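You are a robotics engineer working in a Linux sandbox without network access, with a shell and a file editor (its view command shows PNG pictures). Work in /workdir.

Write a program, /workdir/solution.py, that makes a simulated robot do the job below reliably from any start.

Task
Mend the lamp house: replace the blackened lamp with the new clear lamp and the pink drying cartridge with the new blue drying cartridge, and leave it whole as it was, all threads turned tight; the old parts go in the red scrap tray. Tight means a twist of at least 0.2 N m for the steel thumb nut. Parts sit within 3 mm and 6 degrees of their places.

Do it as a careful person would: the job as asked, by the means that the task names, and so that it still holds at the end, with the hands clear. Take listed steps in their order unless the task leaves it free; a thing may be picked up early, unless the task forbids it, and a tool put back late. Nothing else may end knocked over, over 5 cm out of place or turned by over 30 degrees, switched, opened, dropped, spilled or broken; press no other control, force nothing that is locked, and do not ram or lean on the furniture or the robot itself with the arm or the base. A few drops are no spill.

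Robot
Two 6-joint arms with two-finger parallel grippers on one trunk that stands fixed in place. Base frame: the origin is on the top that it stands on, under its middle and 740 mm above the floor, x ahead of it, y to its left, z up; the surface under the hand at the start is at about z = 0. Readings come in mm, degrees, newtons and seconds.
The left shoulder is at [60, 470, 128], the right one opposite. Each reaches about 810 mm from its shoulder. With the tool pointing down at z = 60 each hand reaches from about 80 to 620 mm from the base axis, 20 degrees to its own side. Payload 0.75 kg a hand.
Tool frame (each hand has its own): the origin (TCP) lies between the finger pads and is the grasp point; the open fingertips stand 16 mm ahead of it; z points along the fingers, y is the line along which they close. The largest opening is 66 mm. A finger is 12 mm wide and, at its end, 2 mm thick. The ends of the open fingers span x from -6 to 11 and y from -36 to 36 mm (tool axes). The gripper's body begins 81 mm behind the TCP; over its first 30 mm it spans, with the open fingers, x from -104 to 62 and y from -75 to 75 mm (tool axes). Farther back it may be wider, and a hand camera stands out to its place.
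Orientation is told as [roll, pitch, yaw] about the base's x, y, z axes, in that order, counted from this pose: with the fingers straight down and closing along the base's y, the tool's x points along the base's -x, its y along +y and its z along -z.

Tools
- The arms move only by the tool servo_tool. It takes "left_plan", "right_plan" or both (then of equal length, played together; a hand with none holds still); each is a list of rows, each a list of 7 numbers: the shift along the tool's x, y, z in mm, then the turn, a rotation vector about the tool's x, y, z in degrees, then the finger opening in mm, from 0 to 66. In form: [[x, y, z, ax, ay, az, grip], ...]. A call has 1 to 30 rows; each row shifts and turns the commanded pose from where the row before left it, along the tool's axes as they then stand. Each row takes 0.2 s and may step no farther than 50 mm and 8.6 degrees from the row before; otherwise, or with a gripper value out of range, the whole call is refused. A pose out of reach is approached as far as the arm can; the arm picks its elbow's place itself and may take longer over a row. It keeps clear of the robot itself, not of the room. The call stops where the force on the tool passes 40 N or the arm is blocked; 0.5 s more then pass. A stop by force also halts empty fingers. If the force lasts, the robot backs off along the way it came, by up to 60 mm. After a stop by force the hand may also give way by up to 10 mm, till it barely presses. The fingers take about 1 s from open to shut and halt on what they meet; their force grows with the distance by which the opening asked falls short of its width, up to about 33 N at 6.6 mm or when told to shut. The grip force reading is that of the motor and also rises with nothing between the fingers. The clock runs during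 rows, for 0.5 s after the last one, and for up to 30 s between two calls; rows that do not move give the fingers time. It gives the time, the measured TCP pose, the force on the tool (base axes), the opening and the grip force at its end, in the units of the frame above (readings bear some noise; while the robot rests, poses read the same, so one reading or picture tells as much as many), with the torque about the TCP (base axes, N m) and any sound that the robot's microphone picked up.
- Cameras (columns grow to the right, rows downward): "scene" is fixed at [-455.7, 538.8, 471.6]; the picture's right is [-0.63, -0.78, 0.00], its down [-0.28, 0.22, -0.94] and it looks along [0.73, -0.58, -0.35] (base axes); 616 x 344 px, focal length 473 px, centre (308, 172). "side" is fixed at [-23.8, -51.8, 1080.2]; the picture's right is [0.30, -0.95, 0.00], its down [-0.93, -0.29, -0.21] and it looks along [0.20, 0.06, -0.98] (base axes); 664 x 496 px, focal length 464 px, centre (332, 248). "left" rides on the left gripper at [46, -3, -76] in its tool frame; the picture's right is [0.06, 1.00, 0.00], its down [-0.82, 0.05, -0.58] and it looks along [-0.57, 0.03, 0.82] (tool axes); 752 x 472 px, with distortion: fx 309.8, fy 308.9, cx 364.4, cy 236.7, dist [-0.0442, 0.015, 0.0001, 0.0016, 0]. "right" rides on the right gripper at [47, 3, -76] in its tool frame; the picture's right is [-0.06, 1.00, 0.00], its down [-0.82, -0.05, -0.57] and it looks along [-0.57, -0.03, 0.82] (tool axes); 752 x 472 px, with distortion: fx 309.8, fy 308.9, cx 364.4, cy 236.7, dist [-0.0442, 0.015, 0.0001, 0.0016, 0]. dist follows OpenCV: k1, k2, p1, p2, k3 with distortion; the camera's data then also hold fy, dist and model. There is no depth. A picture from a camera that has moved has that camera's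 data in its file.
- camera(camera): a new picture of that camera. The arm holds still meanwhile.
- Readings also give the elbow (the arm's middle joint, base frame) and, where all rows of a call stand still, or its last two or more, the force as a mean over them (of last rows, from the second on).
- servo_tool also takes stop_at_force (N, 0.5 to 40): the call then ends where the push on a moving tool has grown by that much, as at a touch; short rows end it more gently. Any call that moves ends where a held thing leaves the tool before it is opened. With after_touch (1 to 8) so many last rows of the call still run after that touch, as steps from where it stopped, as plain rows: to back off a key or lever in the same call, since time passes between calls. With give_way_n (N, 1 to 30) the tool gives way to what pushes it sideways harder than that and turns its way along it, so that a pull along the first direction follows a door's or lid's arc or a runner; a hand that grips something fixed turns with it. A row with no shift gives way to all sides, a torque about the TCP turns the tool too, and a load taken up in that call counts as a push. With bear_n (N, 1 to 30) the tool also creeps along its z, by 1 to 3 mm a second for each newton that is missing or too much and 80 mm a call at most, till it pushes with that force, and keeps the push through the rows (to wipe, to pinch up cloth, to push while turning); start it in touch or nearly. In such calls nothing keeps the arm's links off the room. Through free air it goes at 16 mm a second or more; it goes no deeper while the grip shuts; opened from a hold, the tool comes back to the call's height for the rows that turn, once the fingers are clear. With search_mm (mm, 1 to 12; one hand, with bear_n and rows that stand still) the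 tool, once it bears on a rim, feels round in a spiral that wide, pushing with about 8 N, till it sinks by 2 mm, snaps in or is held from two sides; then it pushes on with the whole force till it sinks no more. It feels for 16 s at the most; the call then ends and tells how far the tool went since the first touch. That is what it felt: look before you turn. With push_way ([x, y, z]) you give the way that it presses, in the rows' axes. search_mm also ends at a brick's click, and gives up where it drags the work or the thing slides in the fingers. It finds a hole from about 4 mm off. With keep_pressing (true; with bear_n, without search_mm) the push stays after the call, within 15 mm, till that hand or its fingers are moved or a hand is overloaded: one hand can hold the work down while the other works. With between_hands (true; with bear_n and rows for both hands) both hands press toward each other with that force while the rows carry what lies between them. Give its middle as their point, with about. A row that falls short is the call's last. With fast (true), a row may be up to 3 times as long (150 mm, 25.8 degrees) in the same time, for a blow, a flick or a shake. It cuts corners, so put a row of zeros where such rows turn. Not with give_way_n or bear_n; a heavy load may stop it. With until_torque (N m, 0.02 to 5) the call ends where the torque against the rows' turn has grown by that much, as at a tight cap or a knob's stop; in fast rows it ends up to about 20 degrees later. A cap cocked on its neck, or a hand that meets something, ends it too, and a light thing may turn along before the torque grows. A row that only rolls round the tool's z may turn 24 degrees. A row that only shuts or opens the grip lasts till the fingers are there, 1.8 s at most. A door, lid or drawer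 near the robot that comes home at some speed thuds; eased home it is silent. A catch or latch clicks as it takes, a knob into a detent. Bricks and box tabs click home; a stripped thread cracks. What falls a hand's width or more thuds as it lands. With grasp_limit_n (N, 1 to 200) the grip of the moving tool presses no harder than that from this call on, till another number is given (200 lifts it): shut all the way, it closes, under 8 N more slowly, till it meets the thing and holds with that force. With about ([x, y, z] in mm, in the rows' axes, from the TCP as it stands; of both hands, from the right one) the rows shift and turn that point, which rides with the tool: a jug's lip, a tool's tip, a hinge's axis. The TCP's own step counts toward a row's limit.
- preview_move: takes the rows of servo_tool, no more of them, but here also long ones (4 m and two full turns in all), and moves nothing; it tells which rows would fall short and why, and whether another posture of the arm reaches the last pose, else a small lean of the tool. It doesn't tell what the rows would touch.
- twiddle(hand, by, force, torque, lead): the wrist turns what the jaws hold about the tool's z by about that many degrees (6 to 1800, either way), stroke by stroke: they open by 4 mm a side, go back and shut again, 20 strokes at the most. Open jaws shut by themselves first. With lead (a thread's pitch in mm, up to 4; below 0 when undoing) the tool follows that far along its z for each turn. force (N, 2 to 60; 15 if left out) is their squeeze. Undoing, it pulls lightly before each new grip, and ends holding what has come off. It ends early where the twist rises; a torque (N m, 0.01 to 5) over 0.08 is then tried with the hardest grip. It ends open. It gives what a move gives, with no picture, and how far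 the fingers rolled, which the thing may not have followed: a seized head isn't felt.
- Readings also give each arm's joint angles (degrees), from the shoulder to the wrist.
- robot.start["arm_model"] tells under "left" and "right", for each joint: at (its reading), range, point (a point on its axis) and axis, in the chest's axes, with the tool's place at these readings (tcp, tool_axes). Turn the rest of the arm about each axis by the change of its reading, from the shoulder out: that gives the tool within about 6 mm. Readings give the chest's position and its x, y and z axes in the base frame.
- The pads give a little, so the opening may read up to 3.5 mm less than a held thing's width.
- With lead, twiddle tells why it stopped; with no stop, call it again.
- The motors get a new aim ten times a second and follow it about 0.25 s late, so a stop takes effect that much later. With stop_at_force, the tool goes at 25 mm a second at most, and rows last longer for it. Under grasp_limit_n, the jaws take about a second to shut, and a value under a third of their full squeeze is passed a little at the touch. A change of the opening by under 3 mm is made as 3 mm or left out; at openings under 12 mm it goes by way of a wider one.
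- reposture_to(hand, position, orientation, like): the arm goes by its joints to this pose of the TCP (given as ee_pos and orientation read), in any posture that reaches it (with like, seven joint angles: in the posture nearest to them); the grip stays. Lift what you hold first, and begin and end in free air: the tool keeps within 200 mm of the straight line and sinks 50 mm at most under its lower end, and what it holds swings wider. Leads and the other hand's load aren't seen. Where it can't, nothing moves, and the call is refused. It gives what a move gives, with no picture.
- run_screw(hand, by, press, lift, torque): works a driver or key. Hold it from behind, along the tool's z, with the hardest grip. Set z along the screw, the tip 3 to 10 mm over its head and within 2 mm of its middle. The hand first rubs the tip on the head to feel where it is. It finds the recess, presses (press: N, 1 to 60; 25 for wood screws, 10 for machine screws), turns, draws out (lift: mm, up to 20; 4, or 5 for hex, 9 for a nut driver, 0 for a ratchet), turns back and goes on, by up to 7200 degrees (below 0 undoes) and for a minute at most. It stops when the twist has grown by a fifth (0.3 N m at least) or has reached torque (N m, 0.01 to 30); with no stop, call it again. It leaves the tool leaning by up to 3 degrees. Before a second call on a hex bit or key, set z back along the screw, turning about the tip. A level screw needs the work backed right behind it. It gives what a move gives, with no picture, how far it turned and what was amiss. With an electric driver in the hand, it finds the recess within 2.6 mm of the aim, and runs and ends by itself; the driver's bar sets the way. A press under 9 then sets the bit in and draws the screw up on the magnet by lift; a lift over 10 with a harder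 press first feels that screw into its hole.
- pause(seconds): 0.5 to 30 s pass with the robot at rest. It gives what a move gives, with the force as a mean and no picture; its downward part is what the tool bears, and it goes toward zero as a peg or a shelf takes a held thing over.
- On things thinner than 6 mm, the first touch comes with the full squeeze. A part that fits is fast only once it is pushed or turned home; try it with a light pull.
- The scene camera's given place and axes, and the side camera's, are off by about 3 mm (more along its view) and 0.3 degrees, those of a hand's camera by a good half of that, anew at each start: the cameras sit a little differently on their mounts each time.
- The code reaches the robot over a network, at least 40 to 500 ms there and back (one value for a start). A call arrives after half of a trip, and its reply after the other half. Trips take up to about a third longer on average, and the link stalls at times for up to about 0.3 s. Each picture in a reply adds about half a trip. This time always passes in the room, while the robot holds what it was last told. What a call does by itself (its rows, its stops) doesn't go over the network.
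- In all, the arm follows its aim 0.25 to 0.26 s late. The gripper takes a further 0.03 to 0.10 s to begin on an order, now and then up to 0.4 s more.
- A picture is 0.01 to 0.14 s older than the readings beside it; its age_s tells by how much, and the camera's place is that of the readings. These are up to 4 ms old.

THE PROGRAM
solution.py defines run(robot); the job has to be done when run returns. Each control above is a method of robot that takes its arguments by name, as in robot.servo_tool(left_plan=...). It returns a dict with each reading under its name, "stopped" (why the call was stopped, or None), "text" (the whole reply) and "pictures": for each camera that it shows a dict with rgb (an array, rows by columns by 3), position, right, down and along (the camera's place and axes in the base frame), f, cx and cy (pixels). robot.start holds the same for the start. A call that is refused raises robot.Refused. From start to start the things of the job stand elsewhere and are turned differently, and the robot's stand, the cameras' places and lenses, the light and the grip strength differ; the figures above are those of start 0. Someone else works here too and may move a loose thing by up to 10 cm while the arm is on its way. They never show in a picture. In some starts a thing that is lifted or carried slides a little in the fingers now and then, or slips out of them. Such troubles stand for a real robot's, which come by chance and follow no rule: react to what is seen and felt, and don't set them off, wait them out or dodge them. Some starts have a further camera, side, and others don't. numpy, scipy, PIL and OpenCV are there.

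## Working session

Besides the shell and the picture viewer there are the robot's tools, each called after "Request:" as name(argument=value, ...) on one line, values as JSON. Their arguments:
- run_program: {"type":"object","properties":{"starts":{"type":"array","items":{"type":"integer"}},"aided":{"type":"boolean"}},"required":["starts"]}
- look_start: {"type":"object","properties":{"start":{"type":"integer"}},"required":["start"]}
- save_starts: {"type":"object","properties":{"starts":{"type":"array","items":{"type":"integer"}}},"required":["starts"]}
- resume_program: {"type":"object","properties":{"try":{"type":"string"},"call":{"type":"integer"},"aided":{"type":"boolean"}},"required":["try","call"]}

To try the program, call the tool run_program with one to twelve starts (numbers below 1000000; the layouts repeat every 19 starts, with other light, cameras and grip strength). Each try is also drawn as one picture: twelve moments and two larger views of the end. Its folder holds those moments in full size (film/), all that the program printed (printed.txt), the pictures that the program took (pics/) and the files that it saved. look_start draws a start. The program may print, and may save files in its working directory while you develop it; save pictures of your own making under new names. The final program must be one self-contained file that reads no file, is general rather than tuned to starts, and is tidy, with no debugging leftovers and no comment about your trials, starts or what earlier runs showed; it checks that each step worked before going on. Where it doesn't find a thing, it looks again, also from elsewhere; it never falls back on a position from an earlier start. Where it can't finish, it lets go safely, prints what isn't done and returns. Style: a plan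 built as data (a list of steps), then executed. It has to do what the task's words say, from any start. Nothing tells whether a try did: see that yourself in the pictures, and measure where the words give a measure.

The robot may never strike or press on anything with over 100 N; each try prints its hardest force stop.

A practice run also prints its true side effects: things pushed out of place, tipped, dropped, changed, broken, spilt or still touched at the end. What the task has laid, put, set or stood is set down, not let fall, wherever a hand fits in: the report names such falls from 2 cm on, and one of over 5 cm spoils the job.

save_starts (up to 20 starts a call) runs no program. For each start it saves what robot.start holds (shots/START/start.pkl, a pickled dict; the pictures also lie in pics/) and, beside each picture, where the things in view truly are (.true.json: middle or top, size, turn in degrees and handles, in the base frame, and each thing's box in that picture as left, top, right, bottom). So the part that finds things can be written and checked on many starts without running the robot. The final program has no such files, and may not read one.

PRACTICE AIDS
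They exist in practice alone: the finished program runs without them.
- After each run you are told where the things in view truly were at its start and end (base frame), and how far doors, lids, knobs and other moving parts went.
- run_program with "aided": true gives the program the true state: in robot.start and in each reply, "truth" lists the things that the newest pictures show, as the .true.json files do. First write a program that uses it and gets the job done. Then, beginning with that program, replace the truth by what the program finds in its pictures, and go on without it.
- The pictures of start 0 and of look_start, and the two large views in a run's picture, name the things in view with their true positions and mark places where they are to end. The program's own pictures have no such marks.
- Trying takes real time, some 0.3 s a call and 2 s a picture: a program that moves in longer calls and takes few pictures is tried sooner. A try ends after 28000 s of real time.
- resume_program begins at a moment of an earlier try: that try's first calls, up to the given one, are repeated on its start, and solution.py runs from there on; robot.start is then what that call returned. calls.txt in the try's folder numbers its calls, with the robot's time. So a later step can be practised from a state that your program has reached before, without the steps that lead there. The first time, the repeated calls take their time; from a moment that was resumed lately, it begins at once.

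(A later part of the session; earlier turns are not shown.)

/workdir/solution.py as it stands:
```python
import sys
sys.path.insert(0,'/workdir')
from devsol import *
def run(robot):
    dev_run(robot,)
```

```bash
cd /workdir && cat src/f_eyes.py
```

```text
# ------------------------------------------------------------------ finding the things and calibrating the arms

class Eyes:
    """Keeps the room's model true to the pictures."""

    ERRORS = np.array([1.5, 1.5, 1.5, 3, 3, 3, 0.4, 0.4])

    def __init__(self, robot, room):
        self.robot, self.room = robot, room
        self.cameras = [name for name in robot.start["pictures"] if name not in ("left", "right")]
        self.sightings, self.priors = [], {}

    def fixed_views(self):
        return [View(self.robot.camera(camera=name)["pictures"][name]) for name in self.cameras]

    def travel(self, arm, goal):
        """Send the other arm home and take this one to a pose."""
        for mover, T in [(other, other.home) for other in self.room.arms if other is not arm] + [(arm, goal)]:
            if gap(mover.T, T)[0] > (1 if mover is arm else 50) or (mover is arm and gap(mover.T, T)[1] > 1):
                mover.follow(self.room.route(mover, T), 32)

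    def wake(self):
        """Raise the hands over all that stands on the table, and let the cameras find their fingers."""
        for arm in self.room.arms:
            arm.grip = 66.0
            way = arm.home[:3, 3] - arm.T[:3, 3]
            raised = np.array([shifted(arm.T, Z * max(way[2], 1) + share * way * (1, 1, 0)) for share in np.linspace(0, 1, 21)])
            arm.go(raised[np.argmax(arm.reach(raised)[3] > 3)], 30)
            inward = -np.sign(arm.home[1, 3])
            for yaw in (0, 40, 80):
                arm.go(pose(arm.home[:3, 3], turn(Z * yaw * inward) @ DOWN), 30)
                if arm.find_fingers():
                    break

    def sight(self, arm, view, landmark, reach):
        """Note where a hand's picture shows a landmark, whatever the arm's readings say."""
        self.room.prepare([view], landmark)
        view.blockers = [] if reach > 30 else view.blockers
        fit = seek_shape(view, self.room.whole(landmark), landmark.T, (15, 15, 15, 4, 4, 4), reach)
        log("sight", arm.side, landmark.name, fit, landmark.T)
        if fit.share < 0.55 or fit.count < 50:
            return False
        weight = np.linalg.cholesky(np.linalg.inv(2 * fit.doubt + np.diag(np.square([0.5] * 3 + [0.15] * 3)))).T
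        self.sightings.append((arm, arm.q, landmark, inv(arm.T) @ fit.T, weight))
        self.priors.setdefault(landmark, (flat(*landmark.resting()[1]), np.array([40, 40, 6])))
        return True

    def calibrate(self):
        """Fit the errors of the joints and the places of the landmarks to all sightings."""
        arms, marks = self.room.arms, list(self.priors)

        def unpack(x):
            return (dict(zip(arms, x[:16].reshape(2, 8) * self.ERRORS)),
                    {mark: self.priors[mark][0] @ flat(*(self.priors[mark][1] * own))
                     for mark, own in zip(marks, x[16:].reshape(-1, 3))})

        def misses(x):
            errors, places = unpack(x)
            rows = [x]
            for arm, q, mark, seen, weight in self.sightings:
                off = inv(arm.kin.forward(arm.kin.bent(q, errors[arm])) @ seen) @ places[mark]
                miss = weight @ np.r_[off[:3, 3], turn_of(off[:3, :3])]
                rows.append(miss / (1 + miss @ miss / 40) ** 0.25)
            return np.concatenate(rows)

        errors, places = unpack(least_squares(misses, np.zeros(16 + 3 * len(marks)), max_nfev=30).x)
        for arm in arms:
            arm.errors = errors[arm]
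        for mark in marks:
            mark.put(places[mark])
        log("errors", errors[arms[0]], errors[arms[1]])

    def overview(self):
        """Pictures from high above with both hands, placed by what they show of the tray and the house."""
        room, shots = self.room, []
        for arm in room.arms:
            mirror = np.array([1, np.sign(arm.home[1, 3]), 1])
            poses = np.array([pose((x, y, 335) * mirror, turn(Z * yaw) @ turn(Y * tilt) @ DOWN) for x, y, yaw, tilt in
                              product(range(-90, 451, 60), range(100, 401, 60), range(0, 360, 30), (-25, -10, 5))])
            _, reach, free = room.clearance(arm, poses, 66)
            poses = poses[(reach > 8) & (free > 28)]
            lenses = poses @ arm.mount
            for target in np.array([(170, 60, 0), (400, 100, 0), (130, 230, 0), (-60, 110, 0)]) * mirror:
                sights = np.einsum("nij,ni->nj", lenses[:, :3, :3], target - lenses[:, :3, 3])
                misses = np.linalg.norm(unit(sights) - unit((0, -0.25, 1)), axis=1) + np.linalg.norm(sights, axis=1) / 400
                self.travel(arm, poses[np.argmin(misses)])
                shots.append((arm, arm.q, self.orient(arm)))
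        for arm, q, view in shots:
            view.T = arm.kin.forward(arm.kin.bent(q, arm.errors)) @ arm.mount
        return [view for _, _, view in shots]

    def orient(self, arm):
        """Take a picture with a hand that is barely calibrated, and learn from the landmarks in it."""
        room, view = self.room, arm.look()
        for mark in (room.tray, room.house):
            before, settled = mark.local, any(sighting[0] is arm for sighting in self.sightings)
            near = [mark.middle, 120] if mark.known else []
            if (settled and near and self.sight(arm, view, mark, 25)) or (
                    room.search(mark, [view], *near) and self.sight(arm, view, mark, 12)):
                self.calibrate()
                view.T = arm.T @ arm.mount
            else:
                mark.put(before)
        return view

    def survey(self):
        """Find the six things that stand on the table; a fixed camera that looks down on them anchors the landmarks."""
        room, fixed = self.room, self.fixed_views()
        views = fixed + self.overview()
        for thing in room.things[:6]:
            if thing not in self.priors:
                room.search(thing, views)
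        for thing in (room.house, room.tray):
            if not thing.known:
                raise Hitch(f"the {thing.name} is not to be seen")
        for mark in (room.tray, room.house, room.holder):
            before = mark.place
            if mark.known and any(view.T[2, 2] < -0.6 for view in fixed) and room.search(mark, fixed, mark.middle, 30):
                mark.face_like(before)
                if gap(mark.T, before)[1] < 6:
                    self.priors[mark] = (flat(*mark.resting()[1]), np.array([4, 4, 1]))
                mark.put(before)

    def tune(self, arm):
        """Look at the nearest landmarks from the postures that tell most about the arm's errors."""
        room = self.room
        marks = sorted((m for m in (room.house, room.holder, room.tray) if m.known),
                       key=lambda m: np.linalg.norm(m.middle - arm.kin.shoulder) - 150 * (m is room.house) + 60 * (m is room.tray))
        choices = []
        for mark in marks[:2]:
            for T, q in zip(*room.vantages(arm, mark.T[:3, 3] + Z * 0.6 * mark.high[2], 135)):
                back = inv(mark.T)
                offs = [back @ arm.kin.forward(arm.kin.bent(q, 0.1 * e)) @ inv(T) @ mark.T for e in np.diag(self.ERRORS)]
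                slopes = np.array([np.r_[off[:3, 3], 2 * turn_of(off[:3, :3])] for off in offs]) * 10
                choices.append((mark, T, q, slopes @ slopes.T))
        known, seen = np.eye(8), 0
        for _ in range(9):
            if seen == 5 or not choices:
                break
            gains = [np.linalg.slogdet(known + gain)[1] - np.abs(q - arm.posture).max() / 250
                     + 6 * (seen == 0) * (mark is marks[0]) + 30 * (seen == 0) * -T[2, 2] for mark, T, q, gain in choices]
            mark, T, _, gain = choices.pop(int(np.argmax(gains)))
            self.travel(arm, T)
            view = arm.look()
            if self.sight(arm, view, mark, (60, 35, 22)[min(seen, 2)]):
                self.calibrate()
                known, seen = known + gain, seen + 1
        if seen < 3:
            raise Hitch(f"the {arm.side} hand does not see its landmarks")

    def refresh(self):
        """Check with the fixed cameras that the larger things are still where they were."""
        room, views = self.room, self.fixed_views()
        for thing in room.things:
            if thing.host is None and thing.known and not thing.perched and not isinstance(thing, Part):
                evidence, before = room.evidence(thing, views), thing.T
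                if evidence.max() < 0.2 and evidence.min() < -0.15:
                    log("moved", thing.name, evidence)
                    room.search(thing, views, thing.middle, 140, thing.resting()[0])
                    thing.face_like(before)

    def look_at(self, target, distance):
        """A picture of a place, from as straight above as the nearest hand gets; None if no hand gets there."""
        room = self.room
        for arm in sorted(room.arms, key=lambda a: np.linalg.norm(a.kin.shoulder - target)):
            poses, postures = room.vantages(arm, target, distance)
            if len(poses) and room.hood.host is not arm:
                arm.grip = arm.grip if room.carried_by(arm) else 66.0
                self.travel(arm, poses[np.argmin(np.abs(postures - arm.posture).max(1) + 500 * poses[:, 2, 2])])
                return arm, arm.look()
        return None, None

    def hunt(self, thing):
        """Find a thing that is not where it was: with the fixed cameras, then with the hands from many places."""
        room, views = self.room, self.fixed_views()
        near, before = thing.place[:3, 3] * (1, 1, 0), (thing.local, thing.floor, thing.perched)
        targets = [np.array([x, y, 0.0]) for x, y in product((-120, 110, 300, 480), (-260, -90, 90, 260))]
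        targets = [near] + sorted(targets, key=lambda p: np.linalg.norm(p - near))
        if room.search(thing, views, near, 250):
            targets.insert(int(np.linalg.norm(thing.middle - near) > 130), thing.middle * (1, 1, 0))
        thing.local, thing.floor, thing.perched = before
        for rank, target in enumerate(targets):
            _, view = self.look_at(target, 190)
            if view and room.refind(thing, view, target, 240, thing.grasp is not None and rank < 5):
                return
        if not thing.known:
            raise Hitch(f"the {thing.name} is not to be seen")

    def check(self, arm, thing, reach=14, view=None, **options):
        """Measure a thing's pose with the hand's camera. If it has moved or gone, the step starts over."""
        view = view or arm.look()
        before = thing.T
        if not (self.room.refit(thing, view, reach, **options) or self.room.refind(thing, view, thing.middle, 140)):
            thing.doubted = not isinstance(thing, Part)
            if not thing.doubted:
                thing.lose()
            raise Hitch(f"the {thing.name} is not where it was")
        far, angle = gap(before, thing.T)
        if far > 22 or angle > 22:
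            raise Hitch(f"the {thing.name} has moved")
        return view

    def in_hand(self, arm, part):
        """Measure how a part sits between the fingers."""
        if arm.width < part.grasp.width - 7:
            raise Hitch(f"the {part.name} has slipped out")
        view = arm.look()
        sigma = np.abs(np.array([(3.5, 0.4, 3.5), (0.6, 3.5, 0.6)]) @ part.local[:3, :3]).ravel()

        def slid(ways):
            return [arm.T @ pose((x, 0, 12 + z), turn(Y * angle)) @ pose(-12 * Z) @ part.local for x, z, angle in ways]

        fit = best_fit(view, part.shape, part.T, sigma, slid(
            [(0, 0, 0), (0, 5, 0), (0, 10, 0), (4, 3, 0), (-4, 3, 0), (0, 0, 8), (0, 0, -8)]))
        log("in hand", part.name, fit, part.T)
        if fit.share < (0.75 if part is self.room.hood else 0.43):
            fits = [fit, seek_shape(view, part.shape, part.T, 3 * sigma, 45)]
            fits += [best_fit(view, part.shape, T, sigma, [T]) for T in slid(product([0], (0, 5), range(-90, 91, 12)))]
            fit = max(fits, key=lambda f: f.share * (f.count > 25) - 0.1 * (f is not fits[0]))
            log("in hand again", part.name, fit, part.T)
        if fit.share > 0.43:
            part.put(inv(arm.T) @ fit.T, arm)
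        return view
```

```bash
cd /workdir && sed -n 1,300p src/g_job.py
```

```text
# ------------------------------------------------------------------ the job

class Mender:
    TRIES = 8

    def __init__(self, robot):
        self.arms = [Arm(robot, side) for side in ("left", "right")]
        self.room = Room(self.arms)
        self.eyes = Eyes(robot, self.room)
        self.hand, self.origin, self.last, self.clicks = None, None, None, 0

    def steps(self):
        room, eyes = self.room, self.eyes
        nuts = list(zip(room.nuts, NUT_SEATS))
        return [("raise the hands", eyes.wake),
                ("find the things", eyes.survey),
                *[(f"calibrate the {arm.side} arm", eyes.tune, arm) for arm in self.arms],
                ("bring the lamp house within reach", self.fetch_house),
                *[("take off a thumb nut", self.set_aside, nut) for nut, _ in nuts],
                ("take off the hood", self.set_aside, room.hood),
                ("tell the lamp from the cartridge", self.inspect),
                ("put the blackened lamp in the tray", self.scrap, room.old_lamp),
                ("fit the clear lamp", self.fit, room.new_lamp, LAMP_SEAT),
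                ("put the pink cartridge in the tray", self.scrap, room.old_cartridge),
                ("fit the blue cartridge", self.fit, room.new_cartridge, CARTRIDGE_SEAT),
                ("put on the hood", self.fit, room.hood, HOOD_SEAT),
                *[("put on and tighten a thumb nut", self.fit, nut, seat) for nut, seat in nuts],
                ("put the lamp house back", self.return_house),
                ("take the hands clear", self.clear)]

    # ---- steps

    def fetch_house(self):
        """Choose the hand for the nuts, and slide the lamp house the least way that lets it reach both from above."""
        room, house = self.room, self.room.house
        arm = self.hand = min(self.arms, key=lambda a: np.linalg.norm(a.kin.shoulder - house.middle)
                              - 0.2 * np.linalg.norm(a.kin.shoulder - room.tray.middle))
        if self.origin is None:
            self.origin = self.last = house.T

        def in_reach(shift, spare):
            tops = [carry(house.T @ seat, Z * 64) + shift for seat in NUT_SEATS]
            return arm.reach([arm.spun(pose(top + spare * unit((top - arm.kin.shoulder) * (1, 1, 0)), DOWN), 0)
                              for top in tops])[3].min() > 0

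        for _ in range(3):
            if in_reach(0, 0):
                return
            shifts = sorted(product(range(-120, 121, 12), range(-120, 121, 12), [0]), key=np.linalg.norm)
            shift = next((s for s in shifts if in_reach(s, 16) and room.distance(
                carry(house.T, house.hull) + np.linspace(0.3, 1, 4)[:, None, None] * s, [house]).min() > 8), None)
            if shift is None:
                break
            self.slide_house(shifted(house.T, shift))
        raise Hitch("the thumb nuts are out of reach")

    def return_house(self):
        """Undo the way that the hands have moved the lamp house, if it is worth it."""
        house = self.room.house
        for allowed in (28, 32, 38):
            self.track()
            if gap(house.T, self.origin)[0] < allowed:
                return
            self.slide_house(pose(self.origin[:3, 3], house.T[:3, :3]))
        raise Hitch("the lamp house is not back in its place")

    def set_aside(self, part):
        room = self.room
        side = np.sign(self.hand.home[1, 3])

        def costs(spots):
            crowding = sum(np.clip(1 - np.linalg.norm(spots - thing.middle, axis=1) / 260, 0, 1) * weight
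                           for thing, weight in ((room.new_lamp, 12), (room.new_cartridge, 12), (room.house, 6)) if thing.known)
            reach = np.linalg.norm(spots - self.hand.kin.shoulder, axis=1)
            return (np.linalg.norm(spots - room.house.middle, axis=1) / 60 + crowding + np.clip((reach - 480) / 20, 0, 9)
                    + np.clip((270 - reach) / 20, 0, 9) + np.clip((160 - side * spots[:, 1]) / 60, 0, 5))

        kept = [site.T[:3, 3] for site in room.table_sites(room.hood, costs, 1)[:1] if part is not room.hood]
        self.bring(part, lambda: room.table_sites(
            part, lambda spots: costs(spots) + sum(9 * (np.linalg.norm(spots - p, axis=1) < 130) for p in kept), 60),
            lambda: part.host is None and not part.perched and part.T[2, 2] > 0.9
            and room.distance(carry(part.T, part.hull), [part]).min() > 10)

    def inspect(self):
        """The closed house looks the same from both ends; the open one tells which end is which."""
        room, arm, house = self.room, self.hand, self.room.house
        poses, postures = room.vantages(arm, house.T[:3, 3] + Z * 45, 125)
        self.eyes.travel(arm, poses[np.argmin(np.abs(postures - arm.posture).max(1) + 1000 * poses[:, 2, 2])])
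        view = arm.look()
        room.prepare([view], house)
        fits = [seek_shape(view, room.whole(house), T, (5, 5, 2, 0.7, 0.7, 3), 14, True) for T in (house.T, house.T @ HALF_TURN)]
        pink = [view.classes["pink"][tuple(np.round(view.project(carry(fit.T @ CARTRIDGE_SEAT, Z * 48))).astype(int)[::-1])]
                for fit in fits]
        scores = [fit.share + 0.2 * p for fit, p in zip(fits, pink)]
        log("inspect", *fits, pink)
        if max(scores) < 0.5 or abs(scores[0] - scores[1]) < 0.08:
            raise Hitch("the inside of the lamp house is not clear to see")
        house.put(fits[int(np.argmax(scores))].T)
        if scores[1] > scores[0]:
            room.hood.put(room.hood.T @ HALF_TURN)
            self.origin, self.last = self.origin @ HALF_TURN, self.last @ HALF_TURN

    def scrap(self, part):
        self.bring(part, lambda: self.room.tray_sites(part), lambda: part.floor > 0)

    def fit(self, part, seat):
        self.bring(part, lambda: [self.room.house_site(part, seat)], lambda: part.host is self.room.house)
        if part in self.room.nuts:
            self.tighten(part)
        elif part is not self.room.hood:
            self.press_home(part)

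    def clear(self):
        self.eyes.travel(self.arms[0], self.arms[0].home)

    # ---- sliding the lamp house

    def track(self):
        """When someone else has moved the lamp house, the place where it belongs moves with it."""
        now = self.room.house.T
        if max(gap(self.last, now)) > 22:
            self.origin = now @ inv(self.last) @ self.origin
        self.last = now

    def slide_house(self, goal):
        room, arm, house = self.room, self.hand, self.room.house
        costs = [room.access(arm, house, grasp, [Site(house.T), Site(goal)])[0].sum() for grasp in house.grasps]
        if np.isinf(min(costs)):
            raise Hitch("the handle of the lamp house is out of reach")
        grasp = house.grasp = house.grasps[int(np.argmin(costs))]
        arm.grip = grasp.opening
        self.approach(arm, house, lambda: house.T @ grasp.T, room.BACK_OFF)
        self.close_in(arm, house, lambda: house.T @ grasp.T)
        self.grip(arm, house)
        held = inv(arm.T) @ house.T
        arm.push(goal @ inv(held), 10 * unit(goal[:3, 3] - house.T[:3, 3]), pace=3)
        log("slid", arm)
        arm.push(arm.T, 0 * Z)
        house.put(arm.T @ held)
        house.put(flat(*house.resting()[1]))
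        self.let_go(arm, grasp.opening)
        try:
            self.eyes.check(arm, house, 30)
        finally:
            self.last = house.T

    # ---- carrying

    def bring(self, part, goals, arrived):
        """Carry a part to one of the goals, with regrasps on the table where they are needed."""
        room, eyes = self.room, self.eyes
        for _ in range(6):
            if not part.known or not (part.host or part.grasp):
                eyes.hunt(part)
            if arrived():
                return
            eyes.refresh()
            held = (part.host, part.grasp) if isinstance(part.host, Arm) else None
            sites = goals()
            for room.slack in (0.0, 1.0, 2.0):
                hop = room.plan(part, sites, self.hand, held) if sites else None
                if hop:
                    break
            else:
                thing = room.house if held or part.host else part
                arm, view = eyes.look_at(thing.middle, 150)
                if view:
                    room.refit_round(thing, eyes.check(arm, thing, 30, view))
                raise Hitch(f"there is no way to carry the {part.name} there")
            room.troubles.append((part, hop.arm, hop.grasp))
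            if not held:
                self.pick(hop.arm, part, hop.grasp, hop.start)
            self.place(hop.arm, part, hop.site, hop.end @ inv(hop.grasp.T))
            room.troubles.pop()
        raise Hitch(f"the {part.name} does not get there")

    def pick(self, arm, part, grasp, tool):
        room, eyes = self.room, self.eyes
        seated = part.host is room.house
        screwed = seated and part in room.nuts
        watched = room.house if seated else part
        hold = inv(part.T) @ (self.over_nut(part.T, self.sweep(part.T)[1]) if screwed else tool)
        lift = room.own_site(part).lift
        arm.grip, part.grasp = grasp.opening, grasp
        self.approach(arm, part, lambda: part.T @ hold, 40 if part in room.nuts else room.BACK_OFF)
        if screwed:
            held = self.unscrew(part)
        else:
            self.close_in(arm, watched, lambda: part.T @ hold)
            held = self.grip(arm, part)
        start = pose(np.r_[arm.T[:2, 3], (part.T @ hold)[2, 3]], arm.T[:3, :3])
        seat, part.floor = part.local, 0.0
        part.put(held, arm)
        if seated and not part.stands and not self.pull(arm, part):
            arm.push(arm.T, 0 * Z)
            part.put(seat, room.house)
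            self.let_go(arm, grasp.opening)
            raise Hitch(f"the {part.name} does not come out")
        arm.go(shifted(start, Z * lift), 12)
        eyes.in_hand(arm, part)

    def approach(self, arm, part, goal, back):
        """Come up to a part along the fingers, with two looks on the way."""
        watched = part.host or part
        self.eyes.travel(arm, goal() @ pose(-back * Z))
        self.room.refit_round(watched, self.eyes.check(arm, watched, 26))
        _, room, free = self.room.clearance(arm, [goal() @ pose(-Z * d) for d in (0, 12, 24)], arm.grip, without=[part])
        log("approach", room.min(), free.min())
        if room.min() < -3 or free.min() < -2.5:
            raise Hitch(f"there is no room to take the {part.name} this way")
        arm.settle(goal() @ pose(-24 * Z), 1.5, height=4, tries=3)
        self.eyes.check(arm, watched)

    def close_in(self, arm, watched, goal, within=1.2, point=(0, 0, 0)):
        """Go to a pose that depends on a thing's place, and look again until the two agree."""
        doubt = (2.5, 2.5, 1.5, 0.7, 0.7, 2)
        self.track()
        for _ in range(3):
            arm.settle(goal(), 0.7 * within, point, 1.2, pace=8)
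            if self.room.carried_by(arm):
                self.room.refit(watched, arm.look(), 8, doubt, count=60)
            else:
                self.eyes.check(arm, watched, 10, doubt=doubt, share=0.32 if isinstance(watched, Part) else 0.45)
            miss = carry(goal(), point) - carry(arm.T, point)
            log("miss", miss)
            if np.hypot(*miss[:2]) < within and abs(miss[2]) < 2:
                break

    def work(self, arm, end, forces, point, done=lambda: False, step=3.2):
        """Move straight up or down toward a pose, with the next force whenever the hand gets no further."""
        way, forces = Z * np.sign(end[2, 3] - arm.T[2, 3]), list(forces)

        def left():
            return (carry(end, point) - carry(arm.T, point)) @ way

        while forces and left() > 1 and not done():
            before = left()
            arm.push(shifted(end, -way * max(before - step, 0)), way * forces[0], point)
            log("work", forces[0], left(), arm)
            if arm.stopped:
                break
            if before - left() < 1.1:
                forces.pop(0)
        return left()

    def pull(self, arm, part):
        """Draw a part out of its socket. A tight one is twisted to and fro, as a hard pull would lift the lamp house."""
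        start, foot, point = arm.T, part.T[:3, 3], part.local[:3, 3]
        self.work(arm, shifted(start, Z * 15), (5, 9), point)
        for stroke in range(18):
            if part.T[2, 3] - foot[2] > 13:
                arm.go(shifted(start, Z * 30), 5, free=False)
            rise = part.T[2, 3] - foot[2]
            if rise > 20 or arm.stopped:
                break
            twisted = pose(foot + Z * (rise + 2), turn(Z * 8 * (-1) ** stroke)) @ pose(-foot) @ start
            arm.push(twisted, Z * (9 + 3 * (stroke // 3)), point, 2)
            log("twist", stroke, part.T[:3, 3] - foot, arm)
        return part.T[2, 3] - foot[2] > 20

    def grip(self, arm, part):
        """Shut the fingers on a part, and tell the pose that it takes between them."""
        grasp = part.grasp
        seen, meant, height = inv(arm.T) @ part.T, inv(grasp.T), carry(grasp.T, Z * 10)[2]
        arm.jaws(0)
        log("grip", part.name, arm.width)
        if not grasp.width - 4.5 < arm.width < grasp.width + 4:
            self.let_go(arm, grasp.opening)
            if part.host and seek_shape(arm.look(), part.shape, part.T, (3, 3, 3, 1, 1, 1), 14).share < 0.4:
                part.lose()
            raise Hitch(f"the fingers missed the {part.name}")
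        axis = unit(seen[:3, 2] * (1, 0, 1) + meant[:3, 2] * Y)
        return pose(carry(seen, Z * height) * (1, 0, 1) - axis * height, swing(meant[:3, 2], axis) @ meant[:3, :3])

    def let_go(self, arm, opening, back=Room.BACK_OFF):
        arm.jaws(opening)
        arm.go(arm.T @ pose((0, 0, -back)), 10)

    def place(self, arm, part, site, target):
        room, eyes = self.room, self.eyes
        support, local = site.support, site.local @ inv(site.T) @ target
        if site.host and part in room.nuts:
            seat = support.T @ site.local
            local = inv(support.T) @ self.over_nut(seat, self.sweep(seat)[0]) @ inv(part.grasp.T)

        def above(height):
            return shifted(support.T @ local if support else local, Z * height) @ inv(part.local)

        if site.host and part is room.hood:
            self.peek(arm, part, above(site.lift))
        eyes.travel(arm, above(site.lift))
        view = eyes.in_hand(arm, part)
        if support and part is not room.hood:
            eyes.check(arm, support, 24, view)
        if site.host:
            return self.mount(arm, part, site.local, above)
        arm.settle(above(22), 2.0, part.local[:3, 3], 3, pace=10, tries=3)
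        self.work(arm, above(0), (1.5, 3), part.local[:3, 3], step=6)
```

```bash
cd /workdir && sed -n 300,520p src/g_job.py; cat devlog.py build.py
```

```text
        self.work(arm, above(0), (1.5, 3), part.local[:3, 3], step=6)
        height = arm.T[2, 3] - above(0)[2, 3]
        log("set down", part.name, height, arm)
        if height > 7:
            room.taken.append(part.middle)
            arm.go(above(site.lift), 12)
            raise Hitch(f"something is in the way of the {part.name}")
        part.put(part.T)
        part.floor = site.floor
        arm.jaws(0, 1.5)
        self.let_go(arm, part.grasp.opening, room.BACK_OFF if part not in room.nuts else 45)
        eyes.check(arm, part, 20)

    # ---- putting parts on the lamp house

    def peek(self, arm, part, over):
        """The hood in the hand hides what is below it, so look at the lamp house from beside it."""
        poses = np.array([over @ pose((0, way * 75, 0)) for way in (-1, 1)])
        _, room, free = self.room.clearance(arm, poses, arm.width, part)
        self.eyes.travel(arm, poses[np.argmax(np.minimum(room, free))])
        self.eyes.check(arm, self.room.house, 24, self.eyes.in_hand(arm, part))

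    def mount(self, arm, part, seat, above):
        room, eyes = self.room, self.eyes
        depth, forces = {room.hood: (12, (2, 4)), room.new_lamp: (11, (3, 7)),
                         room.new_cartridge: (13.7, (3, 8, 13, 18))}.get(part, (9, (2,)))
        point = carry(part.local, Z * (63 if part is room.hood else 0))
        if part is room.hood:
            arm.settle(above(depth + 3), 0.5, point, pace=8, tries=10)
        else:
            arm.settle(above(depth + 20), 1.5, point, 4, tries=3)
            eyes.check(arm, room.house, 10, eyes.in_hand(arm, part))
            self.close_in(arm, room.house, lambda: above(depth + 4), 0.8, point)
        log("mark", "mount")
        self.clicks = self.heard()
        left = self.work(arm, above(-3), forces, point) - 3
        if part in room.nuts:
            return self.start_thread(part, seat)
        if left > 4:
            arm.bear(-Z, 8, search_mm=5)
            sunk = "sank" in arm.text
            log("searched", arm.stopped)
            arm.relax()
            left = self.work(arm, pose(np.r_[arm.T[:2, 3], above(-3)[2, 3]], arm.T[:3, :3]), forces, point) - 3
            if left > depth - (2 if sunk else 5):
                arm.go(above(depth + 25), 8)
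                raise Hitch(f"the {part.name} does not go in")
        arm.push(arm.T, 0 * Z)
        part.put(seat, room.house)
        self.let_go(arm, part.grasp.opening)
        eyes.check(arm, room.house)

    def heard(self):
        return sum(arm.clicks for arm in self.arms)

    def press_home(self, part):
        """Press a part into its socket with the shut fingertips: the lamp till it clicks, the cartridge to its stop."""
        room, eyes, arm, tip = self.room, self.eyes, self.hand, np.array([3.4, 0, 16.1])
        clicks = part is room.new_lamp
        if clicks and self.heard() > self.clicks:
            return
        arm.grip = 0.0
        grasp = Grasp(pose(Z * part.high[2], DOWN) @ pose(-tip), 0, 0)
        hold = inv(part.T) @ room.access(arm, part, grasp, [Site(part.T)])[1][0]

        def over(height):
            return shifted(part.T @ hold, Z * height)

        eyes.travel(arm, over(45))
        eyes.check(arm, room.house, 26)
        self.close_in(arm, room.house, lambda: over(12), 1.5, tip)
        left = self.work(arm, over(-8), (4, 11, 17, 23, 29, 35), tip,
                         lambda: self.heard() > self.clicks if clicks else arm.force[2] > 29) - 8
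        arm.push(arm.T, 0 * Z)
        arm.go(over(45), 10)
        log("pressed", left, self.heard() - self.clicks)
        if left < -6:
            part.lose()
            raise Hitch(f"the {part.name} is not in its socket")
        if left > 5.5 or (clicks and self.heard() == self.clicks):
            raise Hitch(f"the {part.name} is not home")

    # ---- the thumb nuts

    def over_nut(self, T, spin):
        """The tool's pose for a nut at T, with the last joint at the given angle."""
        grasp = self.room.nuts[0].grasps[0].T
        return self.hand.spun(T @ pose(Z * grasp[2, 3], DOWN), spin) @ pose(-X * grasp[0, 3])

    def sweep(self, T):
        """The widest range of the last joint through which the hand can turn a nut at T."""
        spins = np.arange(-165, 166, 15)
        _, _, free = self.room.clearance(self.hand, [self.over_nut(T, spin) for spin in spins], 34, without=[self.room.house])
        runs = [(a, b) for a, b in product(range(len(spins)), repeat=2) if a + 4 <= b and (free[a:b + 1] > 0).all()]
        if not runs:
            raise Hitch("there is no room to turn a thumb nut")
        return spins[list(max(runs, key=lambda run: run[1] - run[0]))]

    def unscrew(self, nut):
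        """Undo a nut stroke by stroke; in the later strokes a light pull lifts it as soon as it is free."""
        arm, house = self.hand, self.room.house
        low, high = self.sweep(nut.T)
        for _ in range(int(10 * 360 / (high - low))):
            self.close_in(arm, house, lambda: self.over_nut(nut.T, high), 1.3)
            held, before = self.grip(arm, nut), arm.T[2, 3]
            if nut.local[2, 3] - NUT_SEATS[0][2, 3] < 3.5:
                turned = arm.roll(low - high, (high - low) / 360)
            else:
                turned = arm.roll(low - high, rest=7, bear_n=2, push_way=[0, 0, -1])
            log("stroke", turned, arm.T[2, 3] - before, arm)
            if arm.T[2, 3] - before < 6 and (arm.T[2, 3] - before > 1.6 or nut.local[2, 3] > 100.6):
                arm.bear(Z, 3, 10)
                log("tug", arm.T[2, 3] - before, arm)
            if arm.T[2, 3] - before > 4:
                return held
            nut.local = shifted(nut.local, Z * min(-turned / 360, 102 - nut.local[2, 3]))
            arm.jaws(nut.grasp.opening - 2)
            arm.roll(high - arm.q[5])
        self.let_go(arm, nut.grasp.opening, 40)
        raise Hitch("a thumb nut does not come off")

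    def start_thread(self, nut, seat):
        """Turn a nut onto its stud, and let go of it only when a light pull shows that the thread holds."""
        arm, house = self.hand, self.room.house
        start = arm.T
        if self.room.troubles.count((nut, arm, nut.grasp)) > 2:
            arm.bear(-Z, 3, search_mm=4)
            log("searched", arm.stopped)
        turned = arm.roll(self.sweep(house.T @ seat)[1] - arm.q[5], bear_n=3, until_torque=TIGHT)
        log("first stroke", turned, arm.T[2, 3] - start[2, 3], arm)
        cocked, before = bool(arm.stopped), arm.T[2, 3]
        if cocked:
            arm.roll(-turned - 10, rest=3, bear_n=2, push_way=[0, 0, -1])
        else:
            arm.bear(Z, 3, 10)
            if 1 < arm.T[2, 3] - before < 4:
                arm.bear(Z, 4, 10)
        log("tug", arm.T[2, 3] - before, arm)
        if cocked or arm.T[2, 3] - before > 3.5:
            arm.go(shifted(start, Z * 30), 6)
            raise Hitch("a thumb nut does not take the thread")
        nut.put(shifted(seat, Z * (6 - turned / 360)), house)

    def tighten(self, nut):
        """Turn a nut down stroke by stroke till the twist stops it, and a short turn in a new grip stops too."""
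        arm, house, turns, stops = self.hand, self.room.house, 102 - nut.local[2, 3], 0
        low, high = self.sweep(nut.T)
        if gap(arm.T, self.over_nut(nut.T, low))[0] > 12:
            arm.grip = nut.grasp.opening
            self.approach(arm, nut, lambda: self.over_nut(nut.T, low), 40)
        while stops < 2 and turns < 9:
            angle, pace = (32, 3) if stops else (high - low, 22 if turns + (high - low) / 360 < 5.6 else 10)
            first = np.clip(arm.q[5], low, high - angle)
            arm.jaws(nut.grasp.opening - 2)
            arm.roll(first - arm.q[5])
            self.close_in(arm, house, lambda: self.over_nut(nut.T, first), 1.3)
            self.grip(arm, nut)
            turned = arm.roll(angle, -angle / 360, 2, pace, until_torque=TIGHT)
            log("stroke", turned, turns, arm)
            turns, stops = turns + turned / 360, (stops + 1) * bool(arm.stopped)
            nut.put(pose(np.r_[nut.local[:2, 3], max(102 - turns, 96)]), house)
        self.let_go(arm, nut.grasp.opening, 40)
        if turns < 5:
            self.pick(arm, nut, nut.grasp, None)
            raise Hitch("a thumb nut jams before it is down")
        if stops < 2:
            raise Hitch("a thumb nut does not get tight")

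    # ---- running the plan

    def recover(self):
        """After a hitch: note what has slipped out of a hand, back away from what was hit, and find what is in doubt."""
        for arm in self.arms:
            blocked = "force" in (arm.stopped or "") or "block" in (arm.stopped or "")
            for part in self.room.carried_by(arm):
                arm.jaws(0)
                if arm.width < part.grasp.width - 7:
                    part.lose()
            loaded = self.room.carried_by(arm)
            if not loaded and not arm.grip:
                arm.jaws(min(arm.width + 12, 66))
            if blocked:
                arm.go(shifted(arm.T, 25 * (Z if loaded else -arm.T[:3, 2])), 6, free=False)
        for thing in self.room.things:
            if thing.doubted:
                thing.doubted = False
                self.eyes.hunt(thing)

    def attempt(self, name, action, *arguments):
        for tried in range(self.TRIES):
            try:
                if tried:
                    self.recover()
                action(*arguments)
                return True
            except (Hitch, ValueError, cv2.error) as hitch:
                print(f"{name}: {hitch}")
                log("HITCH", hitch)
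        return False

    def let_go_of_all(self):
        for arm in self.arms:
            for part in self.room.carried_by(arm):
                self.bring(part, lambda: self.room.table_sites(
                    part, lambda spots: np.linalg.norm(spots - part.middle, axis=1) / 100, 60), lambda: part.host is None)
        self.clear()


def run(robot):
    mender = Mender(robot)
    steps = mender.steps()
    while steps and mender.attempt(*steps[0]):
        steps.pop(0)
    if steps:
        mender.attempt("let go safely", mender.let_go_of_all)
        print("Not done: " + "; ".join(name for name, *_ in steps) + ".")
    else:
        print("The lamp house is mended.")

# ---- dev only
import pickle, os, time, re
np.set_printoptions(suppress=True, linewidth=200, precision=1)
LOG = dict(file=None, robot=None, job=None, step=0)
def fmt(x):
    if isinstance(x, Fit): return 'fit %.2f/%d' % (x.share, x.count)
    if isinstance(x, Hop): return '%s g%d c%.1f->%s%s' % (x.arm.side, round(np.degrees(np.arccos(-x.grasp.T[2, 2]))), x.grasp.cost, x.site.T[:3, 3].round(), 'H' if x.site.host else 'T' if x.site.floor else '')
    if isinstance(x, Arm):
        extra = [l for l in x.text.split('\n') if not l.startswith(('left_', 'right_', 'chest', 'time_s', 'stops so far', 'stopped in', 'heard')) and 'joints allow' not in l]
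        m = re.search(x.side + r'_ft_torque: (.*)', x.text)
        return 'p%s w%.1f F%s M%s %s' % (x.T[:3, 3], x.width, x.force, m and m.group(1), ' '.join(extra)[:300])
    if isinstance(x, (float, np.floating)): return '%.2f' % x
    return str(x)
MID = {'blackened lamp': 28, 'clear lamp': 28, 'pink cartridge': 24, 'blue cartridge': 24, 'thumb nut': 8.5, 'hood': 45}
def true_of(name, T):
    r = LOG['robot']
    if not r or not r.truth or name not in MID: return ''
    c = carry(T, Z * MID[name]); ts = [t for t in r.truth if all(w in t['name'] for w in name.split())]
    if not ts: return ' T:unseen'
    t = min(ts, key=lambda t: np.linalg.norm(c - (t.get('centre') or t.get('top'))))
    return ' T:err%s tilt %.1f/%s' % (c - (t.get('centre') or t.get('top')), angle_between(T[:3, 2], Z), t.get('tilt', 0))
def log(tag, *a):
    a = list(a)
    if tag == 'HITCH' and not isinstance(a[0], Hitch):
        import traceback; print(''.join(traceback.format_exception(a[0])[-4:]))
    if tag in ('refit', 'in hand', 'in hand again') and LOG['job'] and LOG['file']:
        j = LOG['job']
        with open('fits.pkl', 'ab') as f: pickle.dump(dict(pic=LOG['robot'].pic, tag=tag, name=a[0], fit=a[1].T, guess=a[2], arms={m.side: (m.read, m.errors, m.mount, m.width) for m in j.arms},
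            things=[(t.local, t.host.side if isinstance(t.host, Arm) else t.host and 'house', t.floor) for t in j.room.things]), f)
    if len(a) > 1 and isinstance(a[-2], Fit) and isinstance(a[-1], np.ndarray):
        D = inv(a[-1]) @ a[-2].T; a[-1] = '%s %s @%s' % (D[:3, 3], turn_of(D[:3, :3]), a[-2].T[:3, 3]) + true_of(a[-3], a[-2].T)
    r = LOG['robot']
    line = '%s %s %s' % ('[%d|%s]' % (r.n, r.pic) if r else '', tag, ' '.join(fmt(x) for x in a))
    if LOG['file']: LOG['file'].write(line + '\n'); LOG['file'].flush()
    elif LOG.get('echo'): print(line)
    if tag == 'mark' and LOG['job']: snapshot(a[0])
def snapshot(name):
    pickle.dump((LOG['robot'].n, LOG['step'], LOG['job']), open('state_%d_%s.pkl' % (LOG['robot'].n, name), 'wb'))
class Spy:
    def __init__(s, robot, n=0, blind=False):
        s.r, s.n, s.pic, s.truth, s.Refused = robot, n, '', None, robot.Refused
        s.start = dict(robot.start)
        if blind: s.start['pictures'] = {k: v for k, v in robot.start['pictures'].items() if k != 'side'}
    def __reduce__(s): return (current, ())
    def __getattr__(s, name):
        def call(**k):
            out = getattr(s.r, name)(**k); s.n += 1
            if name == 'camera':
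                s.truth = out.get('truth'); fs = sorted(f for f in os.listdir('pics') if f.endswith('png')) if os.path.isdir('pics') else ['']
                if LOG['step'] == 13 and s.truth and k['camera'] == 'side': log('TRUTH', [(t['centre'][2], t.get('tilt', 0)) for t in s.truth if 'blue' in t['name'] or 'clear' in t['name']])
                s.pic = max(fs, key=lambda f: int(f.split('_')[0] or 0)).split('_')[0]
            else:
                m = re.search(r'heard.*', out.get('text', ''))
                if m or out.get('stopped'): log('!', m and m.group(0) or '', (out.get('stopped') or '').split(';')[0][:110])
            return out
        return call
def current(): return LOG['robot']
def dev_run(robot, state=None, stop=99, blind=False, skip=(), fix=None, n=None):
    LOG['file'] = open('log.txt', 'w'); spy = LOG['robot'] = Spy(robot, 0, blind); first = 0
    if state:
        spy.n, first, job = pickle.load(open(state, 'rb'))
        class R: start = pickle.load(open('/workdir/shots/0/start.pkl', 'rb'))
        new = Mender(R)
        for a, b in [(job, new), (job.eyes, new.eyes), (job.room, new.room), *zip(job.arms, new.arms), *zip(job.room.things, new.room.things)]:
            for k, v in b.__dict__.items():
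                if k not in a.__dict__ or k in ('shape', 'grasps', 'patches', 'spots', 'fixed', 'rests', 'width') and not isinstance(a, Arm): setattr(a, k, v)
        if fix:
            for a in job.arms: a.take(robot.start); a.aim = a.read
            spy.n = n; LOG['job'] = job; fix(job)
    else: job = Mender(spy)
    LOG['job'] = job; t0 = time.time()
    for k, (name, *step) in enumerate(job.steps()):
        if first <= k < stop and k not in skip:
            LOG['step'] = k; log('STEP', k, name, 'cpu %d wall %d' % (time.process_time(), time.time() - t0)); snapshot('step%d' % k)
            if not job.attempt(name, *step): print('FAILED', k, name); break
            if k == 17: print('DONE')
            if k in (1, 3): log('WORLD', *['%s %s' % (t.name[:5], t.resting()[1].round()) if t.known else t.name + ' ?' for t in job.room.things[:6]])
    LOG['step'] = stop; snapshot('end'); print('calls', spy.n, 'wall', round(time.time() - t0), 'cpu', round(time.process_time()))
def slipped(index, side='left', T=None):
    def fix(job):
        part = job.room.things[index]; arm = [a for a in job.arms if a.side == side][0]
        part.grasp = part.grasps[0]; part.put(inv(part.grasp.T), arm); arm.grip = 0.0; job.recover()
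    return fix
def dev_load(robot, state):
    LOG['file'] = open('log.txt', 'w'); spy = LOG['robot'] = Spy(robot, 0, False); LOG['echo'] = True
    spy.n, first, job = pickle.load(open(state, 'rb')); LOG['job'] = job
    return job
def show(tag, arm, *names):
    c = LOG['robot'].camera(camera=arm.side)
    print(tag, fmt(arm), 'q', arm.q.round(2).tolist(), [(t['centre'], t.get('tilt', 0)) for n in names for t in c['truth'] if n in t['name']])
import glob,sys,re
src=''.join(open(f).read() for f in sorted(glob.glob('/workdir/src/*.py')))
open('/workdir/devsol.py','w').write(src+open('/workdir/devlog.py').read())
if len(sys.argv)>1 and sys.argv[1]=='final':
    open('/workdir/solution.py','w').write(''.join(l for l in src.splitlines(True) if not l.lstrip().startswith('log(')))
elif len(sys.argv)>1:
    open('/workdir/solution.py','w').write("import sys\nsys.path.insert(0,'/workdir')\nfrom devsol import *\ndef run(robot):\n    dev_run(robot,%s)\n"%sys.argv[1])
```

```bash
cd /workdir && ls runs | tail -14; cat lg.sh nl.sh wc.py st.py ed.py; ls runs/050_start49; tail -5 runs/050_start49/log.txt; cat runs/050_start49/printed.txt | tail; free -m
```

```text
048_start47
049_start47
050_start45
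050_start49
050_start50
050_start52
050_start53
050_start54
050_start55
050_start58
050_start62
050_start63
050_start65
050_start67
# lg.sh [run] [width] [from line pattern]: log without routine refits
d=${1:-$(ls -d runs/* | tail -1)}; [ -d "$d" ] || d=$(ls -d runs/$d*)
grep -v "refit .* fit 0.[6-9]\|refit .* fit 1.00\| miss " $d/log.txt | sed 's/array//; s/  */ /g' | cut -c1-${2:-160}
# nl.sh run fromstep : nut strokes with the house place
d=runs/$1; sed -n "/STEP ${2:-14}/,\$p" $d/log.txt | grep "stroke\|tug\|HITCH\|refit lamp\|STEP\|searched" | sed 's/refit lamp house fit/H/; s/  */ /g; s/\[ /[/g; s/^\[\([0-9]*\)|[0-9]*\]/\1/; s/ p\[[^]]*\]//; s/M\[.*, /M/' | awk '/ H /{h=$0; sub(/.*@/,"@",h); next} {print $0, h; h=""}' | cut -c1-100
import sys,glob,re,numpy as np
sys.path.insert(0,'/workdir'); import dev
names=['leaflet','red scrap tray','lamp house base','spares holder','blue drying cartridge','clear lamp']
EXTRA={6:{'leaflet':(-201,-124,86)},7:{'leaflet':(-316,-19,94),'red scrap tray':(70,240,90),'spares holder':(-80,240,90)}}
for d in sorted(glob.glob('runs/%s_*'%sys.argv[1])):
    s=int(d.split('start')[1])%19; tr={k:(*(v.get('centre') or v.get('top'))[:2],v['yaw']) for k,v in dev.truths(s).items()}; tr.update(EXTRA.get(s,{}))
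    if 'red scrap tray' not in tr: tr['red scrap tray']=tr['lamp scrap']
    txt=open(d+'/log.txt').read()
    for l in re.findall('WORLD (.*)',txt):
        out=[]
        for n,m in zip(names,re.findall(r'\[([^]]*)\]|(\?)',l)):
            if m[1]: out.append(n[:5]+' ?'); continue
            p=np.array(m[0].split(),float); t=tr.get(n)
            out.append('%s %d/%d'%(n[:5],np.hypot(*(p[:2]-t[:2])),(p[2]-t[2]+45)%90-45) if t else n[:5]+str(p))
        print(d[9:],' | '.join(out),'hitches',txt.count('HITCH'))
from devsol import *
import glob,sys
def load(run,name):
    f=sorted(glob.glob('/workdir/runs/%s*/state_*_%s.pkl'%(run,name)),key=lambda f:int(f.split('state_')[1].split('_')[0]))[-1]
    n,first,job=pickle.load(open(f,'rb'))
    class R: start = pickle.load(open('/workdir/shots/0/start.pkl', 'rb'))
    new = Mender(R)
    for a, b in [(job, new), (job.eyes, new.eyes), (job.room, new.room), *zip(job.arms, new.arms), *zip(job.room.things, new.room.things)]:
        for k, v in b.__dict__.items():
            if k not in a.__dict__ or k in ('shape', 'grasps', 'patches', 'spots', 'fixed', 'rests', 'width') and not isinstance(a, Arm): setattr(a, k, v)
    LOG['echo']=True
    return job
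def sub(p,a,b,n=1):
    p='/workdir/src/'+[f for f in __import__('os').listdir('/workdir/src') if f.startswith(p)][0]
    s=open(p).read(); assert a in s,(p,a); open(p,'w').write(s.replace(a,b) if n==0 else s.replace(a,b,n))
def cut(p,a,b,new):
    p='/workdir/src/'+[f for f in __import__('os').listdir('/workdir/src') if f.startswith(p)][0]
    s=open(p).read(); i=s.index(a); j=s.index(b,i) if b else len(s); open(p,'w').write(s[:i]+new+s[j:])
calls.txt
film
film.png
log.txt
pics
printed.txt
solution.py
state_0_step0.pkl
state_6_step1.pkl
[26|034] errors [-0.9  0.8 -0.5  2.2 -3.2  1.2 -0.2 -0. ] [-2.8 -0.6  0.1  3.8  0.2  1.5  0.   0. ]
[29|039] sight right tray fit 0.00/0 [0. 0. 0.] [0. 0. 0.] @[480.9 239.5   0. ]
[29|039] search tray 0 None 0.00
[29|039] sight right lamp house fit 0.00/0 [0. 0. 0.] [0. 0. 0.] @[461.4 -76.6   0. ]
[29|039] search lamp house 0 None 0.00
               total        used        free      shared  buff/cache   available
Mem:            3984         320        3732          13         110        3663
Swap:              0           0           0
```

```bash
cd /workdir && grep -n -E "STEP|HITCH|WORLD|TRUTH|\] !|slid" runs/050_start45/log.txt | cut -c1-260; echo; grep -n -E "STEP|HITCH|WORLD|TRUTH|\] !|slid" runs/050_start58/log.txt | cut -c1-260
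```

```text
1:[0|] STEP 0 raise the hands cpu 0 wall 0
2:[6|007] STEP 1 find the things cpu 0 wall 6
42:[29|039] WORLD leafl [-318.  -15.   93.] tray [ 70. 244.  90.] lamp  [  23. -168.   73.] holde [-80. 244.  90.] blue  [117.  11.  75.] clear [-112.   13.  158.]
43:[29|039] STEP 2 calibrate the left arm cpu 101 wall 814
54:[41|057] STEP 3 calibrate the right arm cpu 104 wall 861
65:[53|073] WORLD leafl [-318.  -15.   93.] tray [ 70. 243.  90.] lamp  [  22. -167.   73.] holde [-80. 241.  90.] blue  [117.  11.  75.] clear [-112.   13.  158.]
66:[53|073] STEP 4 bring the lamp house within reach cpu 109 wall 906
67:[53|073] STEP 5 take off a thumb nut cpu 109 wall 906
109:[124|155] STEP 6 take off a thumb nut cpu 116 wall 1121
162:[216|255] STEP 7 take off the hood cpu 125 wall 1358
182:[239|279] STEP 8 tell the lamp from the cartridge cpu 130 wall 1417
184:[241|281] STEP 9 put the blackened lamp in the tray cpu 131 wall 1422
192:[248|287] !  stopped in row 6 (left hand): the force on the tool passed its limit at 40 N (the readings are from after the 
193:[248|287] HITCH the left arm was stopped: stopped in row 6 (left hand): the force on the tool passed its limit at 40 N (the readings are from after the stop); the commanded pose is now the measured one
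206:[255|295] HITCH the lamp house is not where it was
221:[271|309] ! heard: pop 
233:[286|327] STEP 10 fit the clear lamp cpu 146 wall 1555
262:[352|393] ! heard: snap 
265:[354|393] STEP 11 put the pink cartridge in the tray cpu 157 wall 1730
295:[392|437] STEP 12 fit the blue cartridge cpu 162 wall 1825
332:[459|499] STEP 13 put on the hood cpu 171 wall 1987
333:[461|507] TRUTH [(54.0, 0), (59.0, 0)]
354:[488|535] STEP 14 put on and tighten a thumb nut cpu 174 wall 2054
406:[562|609] !  stopped in row 22 (right hand): the torque grew by the amount asked
411:[568|615] !  stopped in row 3 (right hand): the torque grew by the amount asked
413:[570|615] STEP 15 put on and tighten a thumb nut cpu 180 wall 2341
464:[639|688] !  stopped in row 26 (right hand): the torque grew by the amount asked
469:[645|694] !  stopped in row 3 (right hand): the torque grew by the amount asked
471:[647|694] STEP 16 put the lamp house back cpu 189 wall 2627
472:[647|694] STEP 17 take the hands clear cpu 189 wall 2627

1:[0|] STEP 0 raise the hands cpu 0 wall 0
2:[6|007] STEP 1 find the things cpu 0 wall 8
45:[29|040] WORLD leafl [439. -64. -88.] tray [  80. -242.   90.] lamp  [190. 115. 156.] holde [ 232. -239.   90.] blue  [ 64. -77. 113.] clear [160. -97.  74.]
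46:[29|040] STEP 2 calibrate the left arm cpu 110 wall 845
57:[40|057] STEP 3 calibrate the right arm cpu 114 wall 885
68:[52|072] WORLD leafl [439. -64. -88.] tray [  81. -241.   90.] lamp  [190. 115. 156.] holde [ 232. -239.   90.] blue  [ 64. -77. 113.] clear [160. -97.  74.]
69:[52|072] STEP 4 bring the lamp house within reach cpu 118 wall 921
70:[52|072] STEP 5 take off a thumb nut cpu 118 wall 921
122:[162|196] STEP 6 take off a thumb nut cpu 127 wall 1228
168:[243|283] STEP 7 take off the hood cpu 134 wall 1430
187:[266|307] STEP 8 tell the lamp from the cartridge cpu 139 wall 1484
189:[268|309] STEP 9 put the blackened lamp in the tray cpu 140 wall 1488
202:[283|322] ! heard: pop 
216:[302|344] STEP 10 fit the clear lamp cpu 144 wall 1568
249:[353|392] ! heard: snap 
252:[355|392] STEP 11 put the pink cartridge in the tray cpu 155 wall 1694
294:[415|461] STEP 12 fit the blue cartridge cpu 166 wall 1826
348:[495|535] STEP 13 put on the hood cpu 182 wall 2016
349:[497|545] TRUTH [(54.0, 0), (59.0, 0)]
370:[526|575] STEP 14 put on and tighten a thumb nut cpu 185 wall 2094
424:[613|662] !  stopped in row 23 (left hand): the torque grew by the amount asked
429:[619|668] !  stopped in row 3 (left hand): the torque grew by the amount asked
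431:[621|668] STEP 15 put on and tighten a thumb nut cpu 193 wall 2405
486:[702|754] !  stopped in row 29 (left hand): the torque grew by the amount asked
493:[718|770] !  stopped in row 3 (left hand): the torque grew by the amount asked
495:[720|770] STEP 16 put the lamp house back cpu 201 wall 2719
502:[731|783] slid p[206.3 120.6 125.6] w12.1 F[ 6.9 20.3 10.2] M[1.06, 0.03, -0.47] 
510:[744|797] slid p[205.5 120.  124.7] w12.1 F[ 6.2 21.8 12. ] M[0.78, 0.03, -0.33] 
512:[748|803] STEP 17 take the hands clear cpu 204 wall 2840
```

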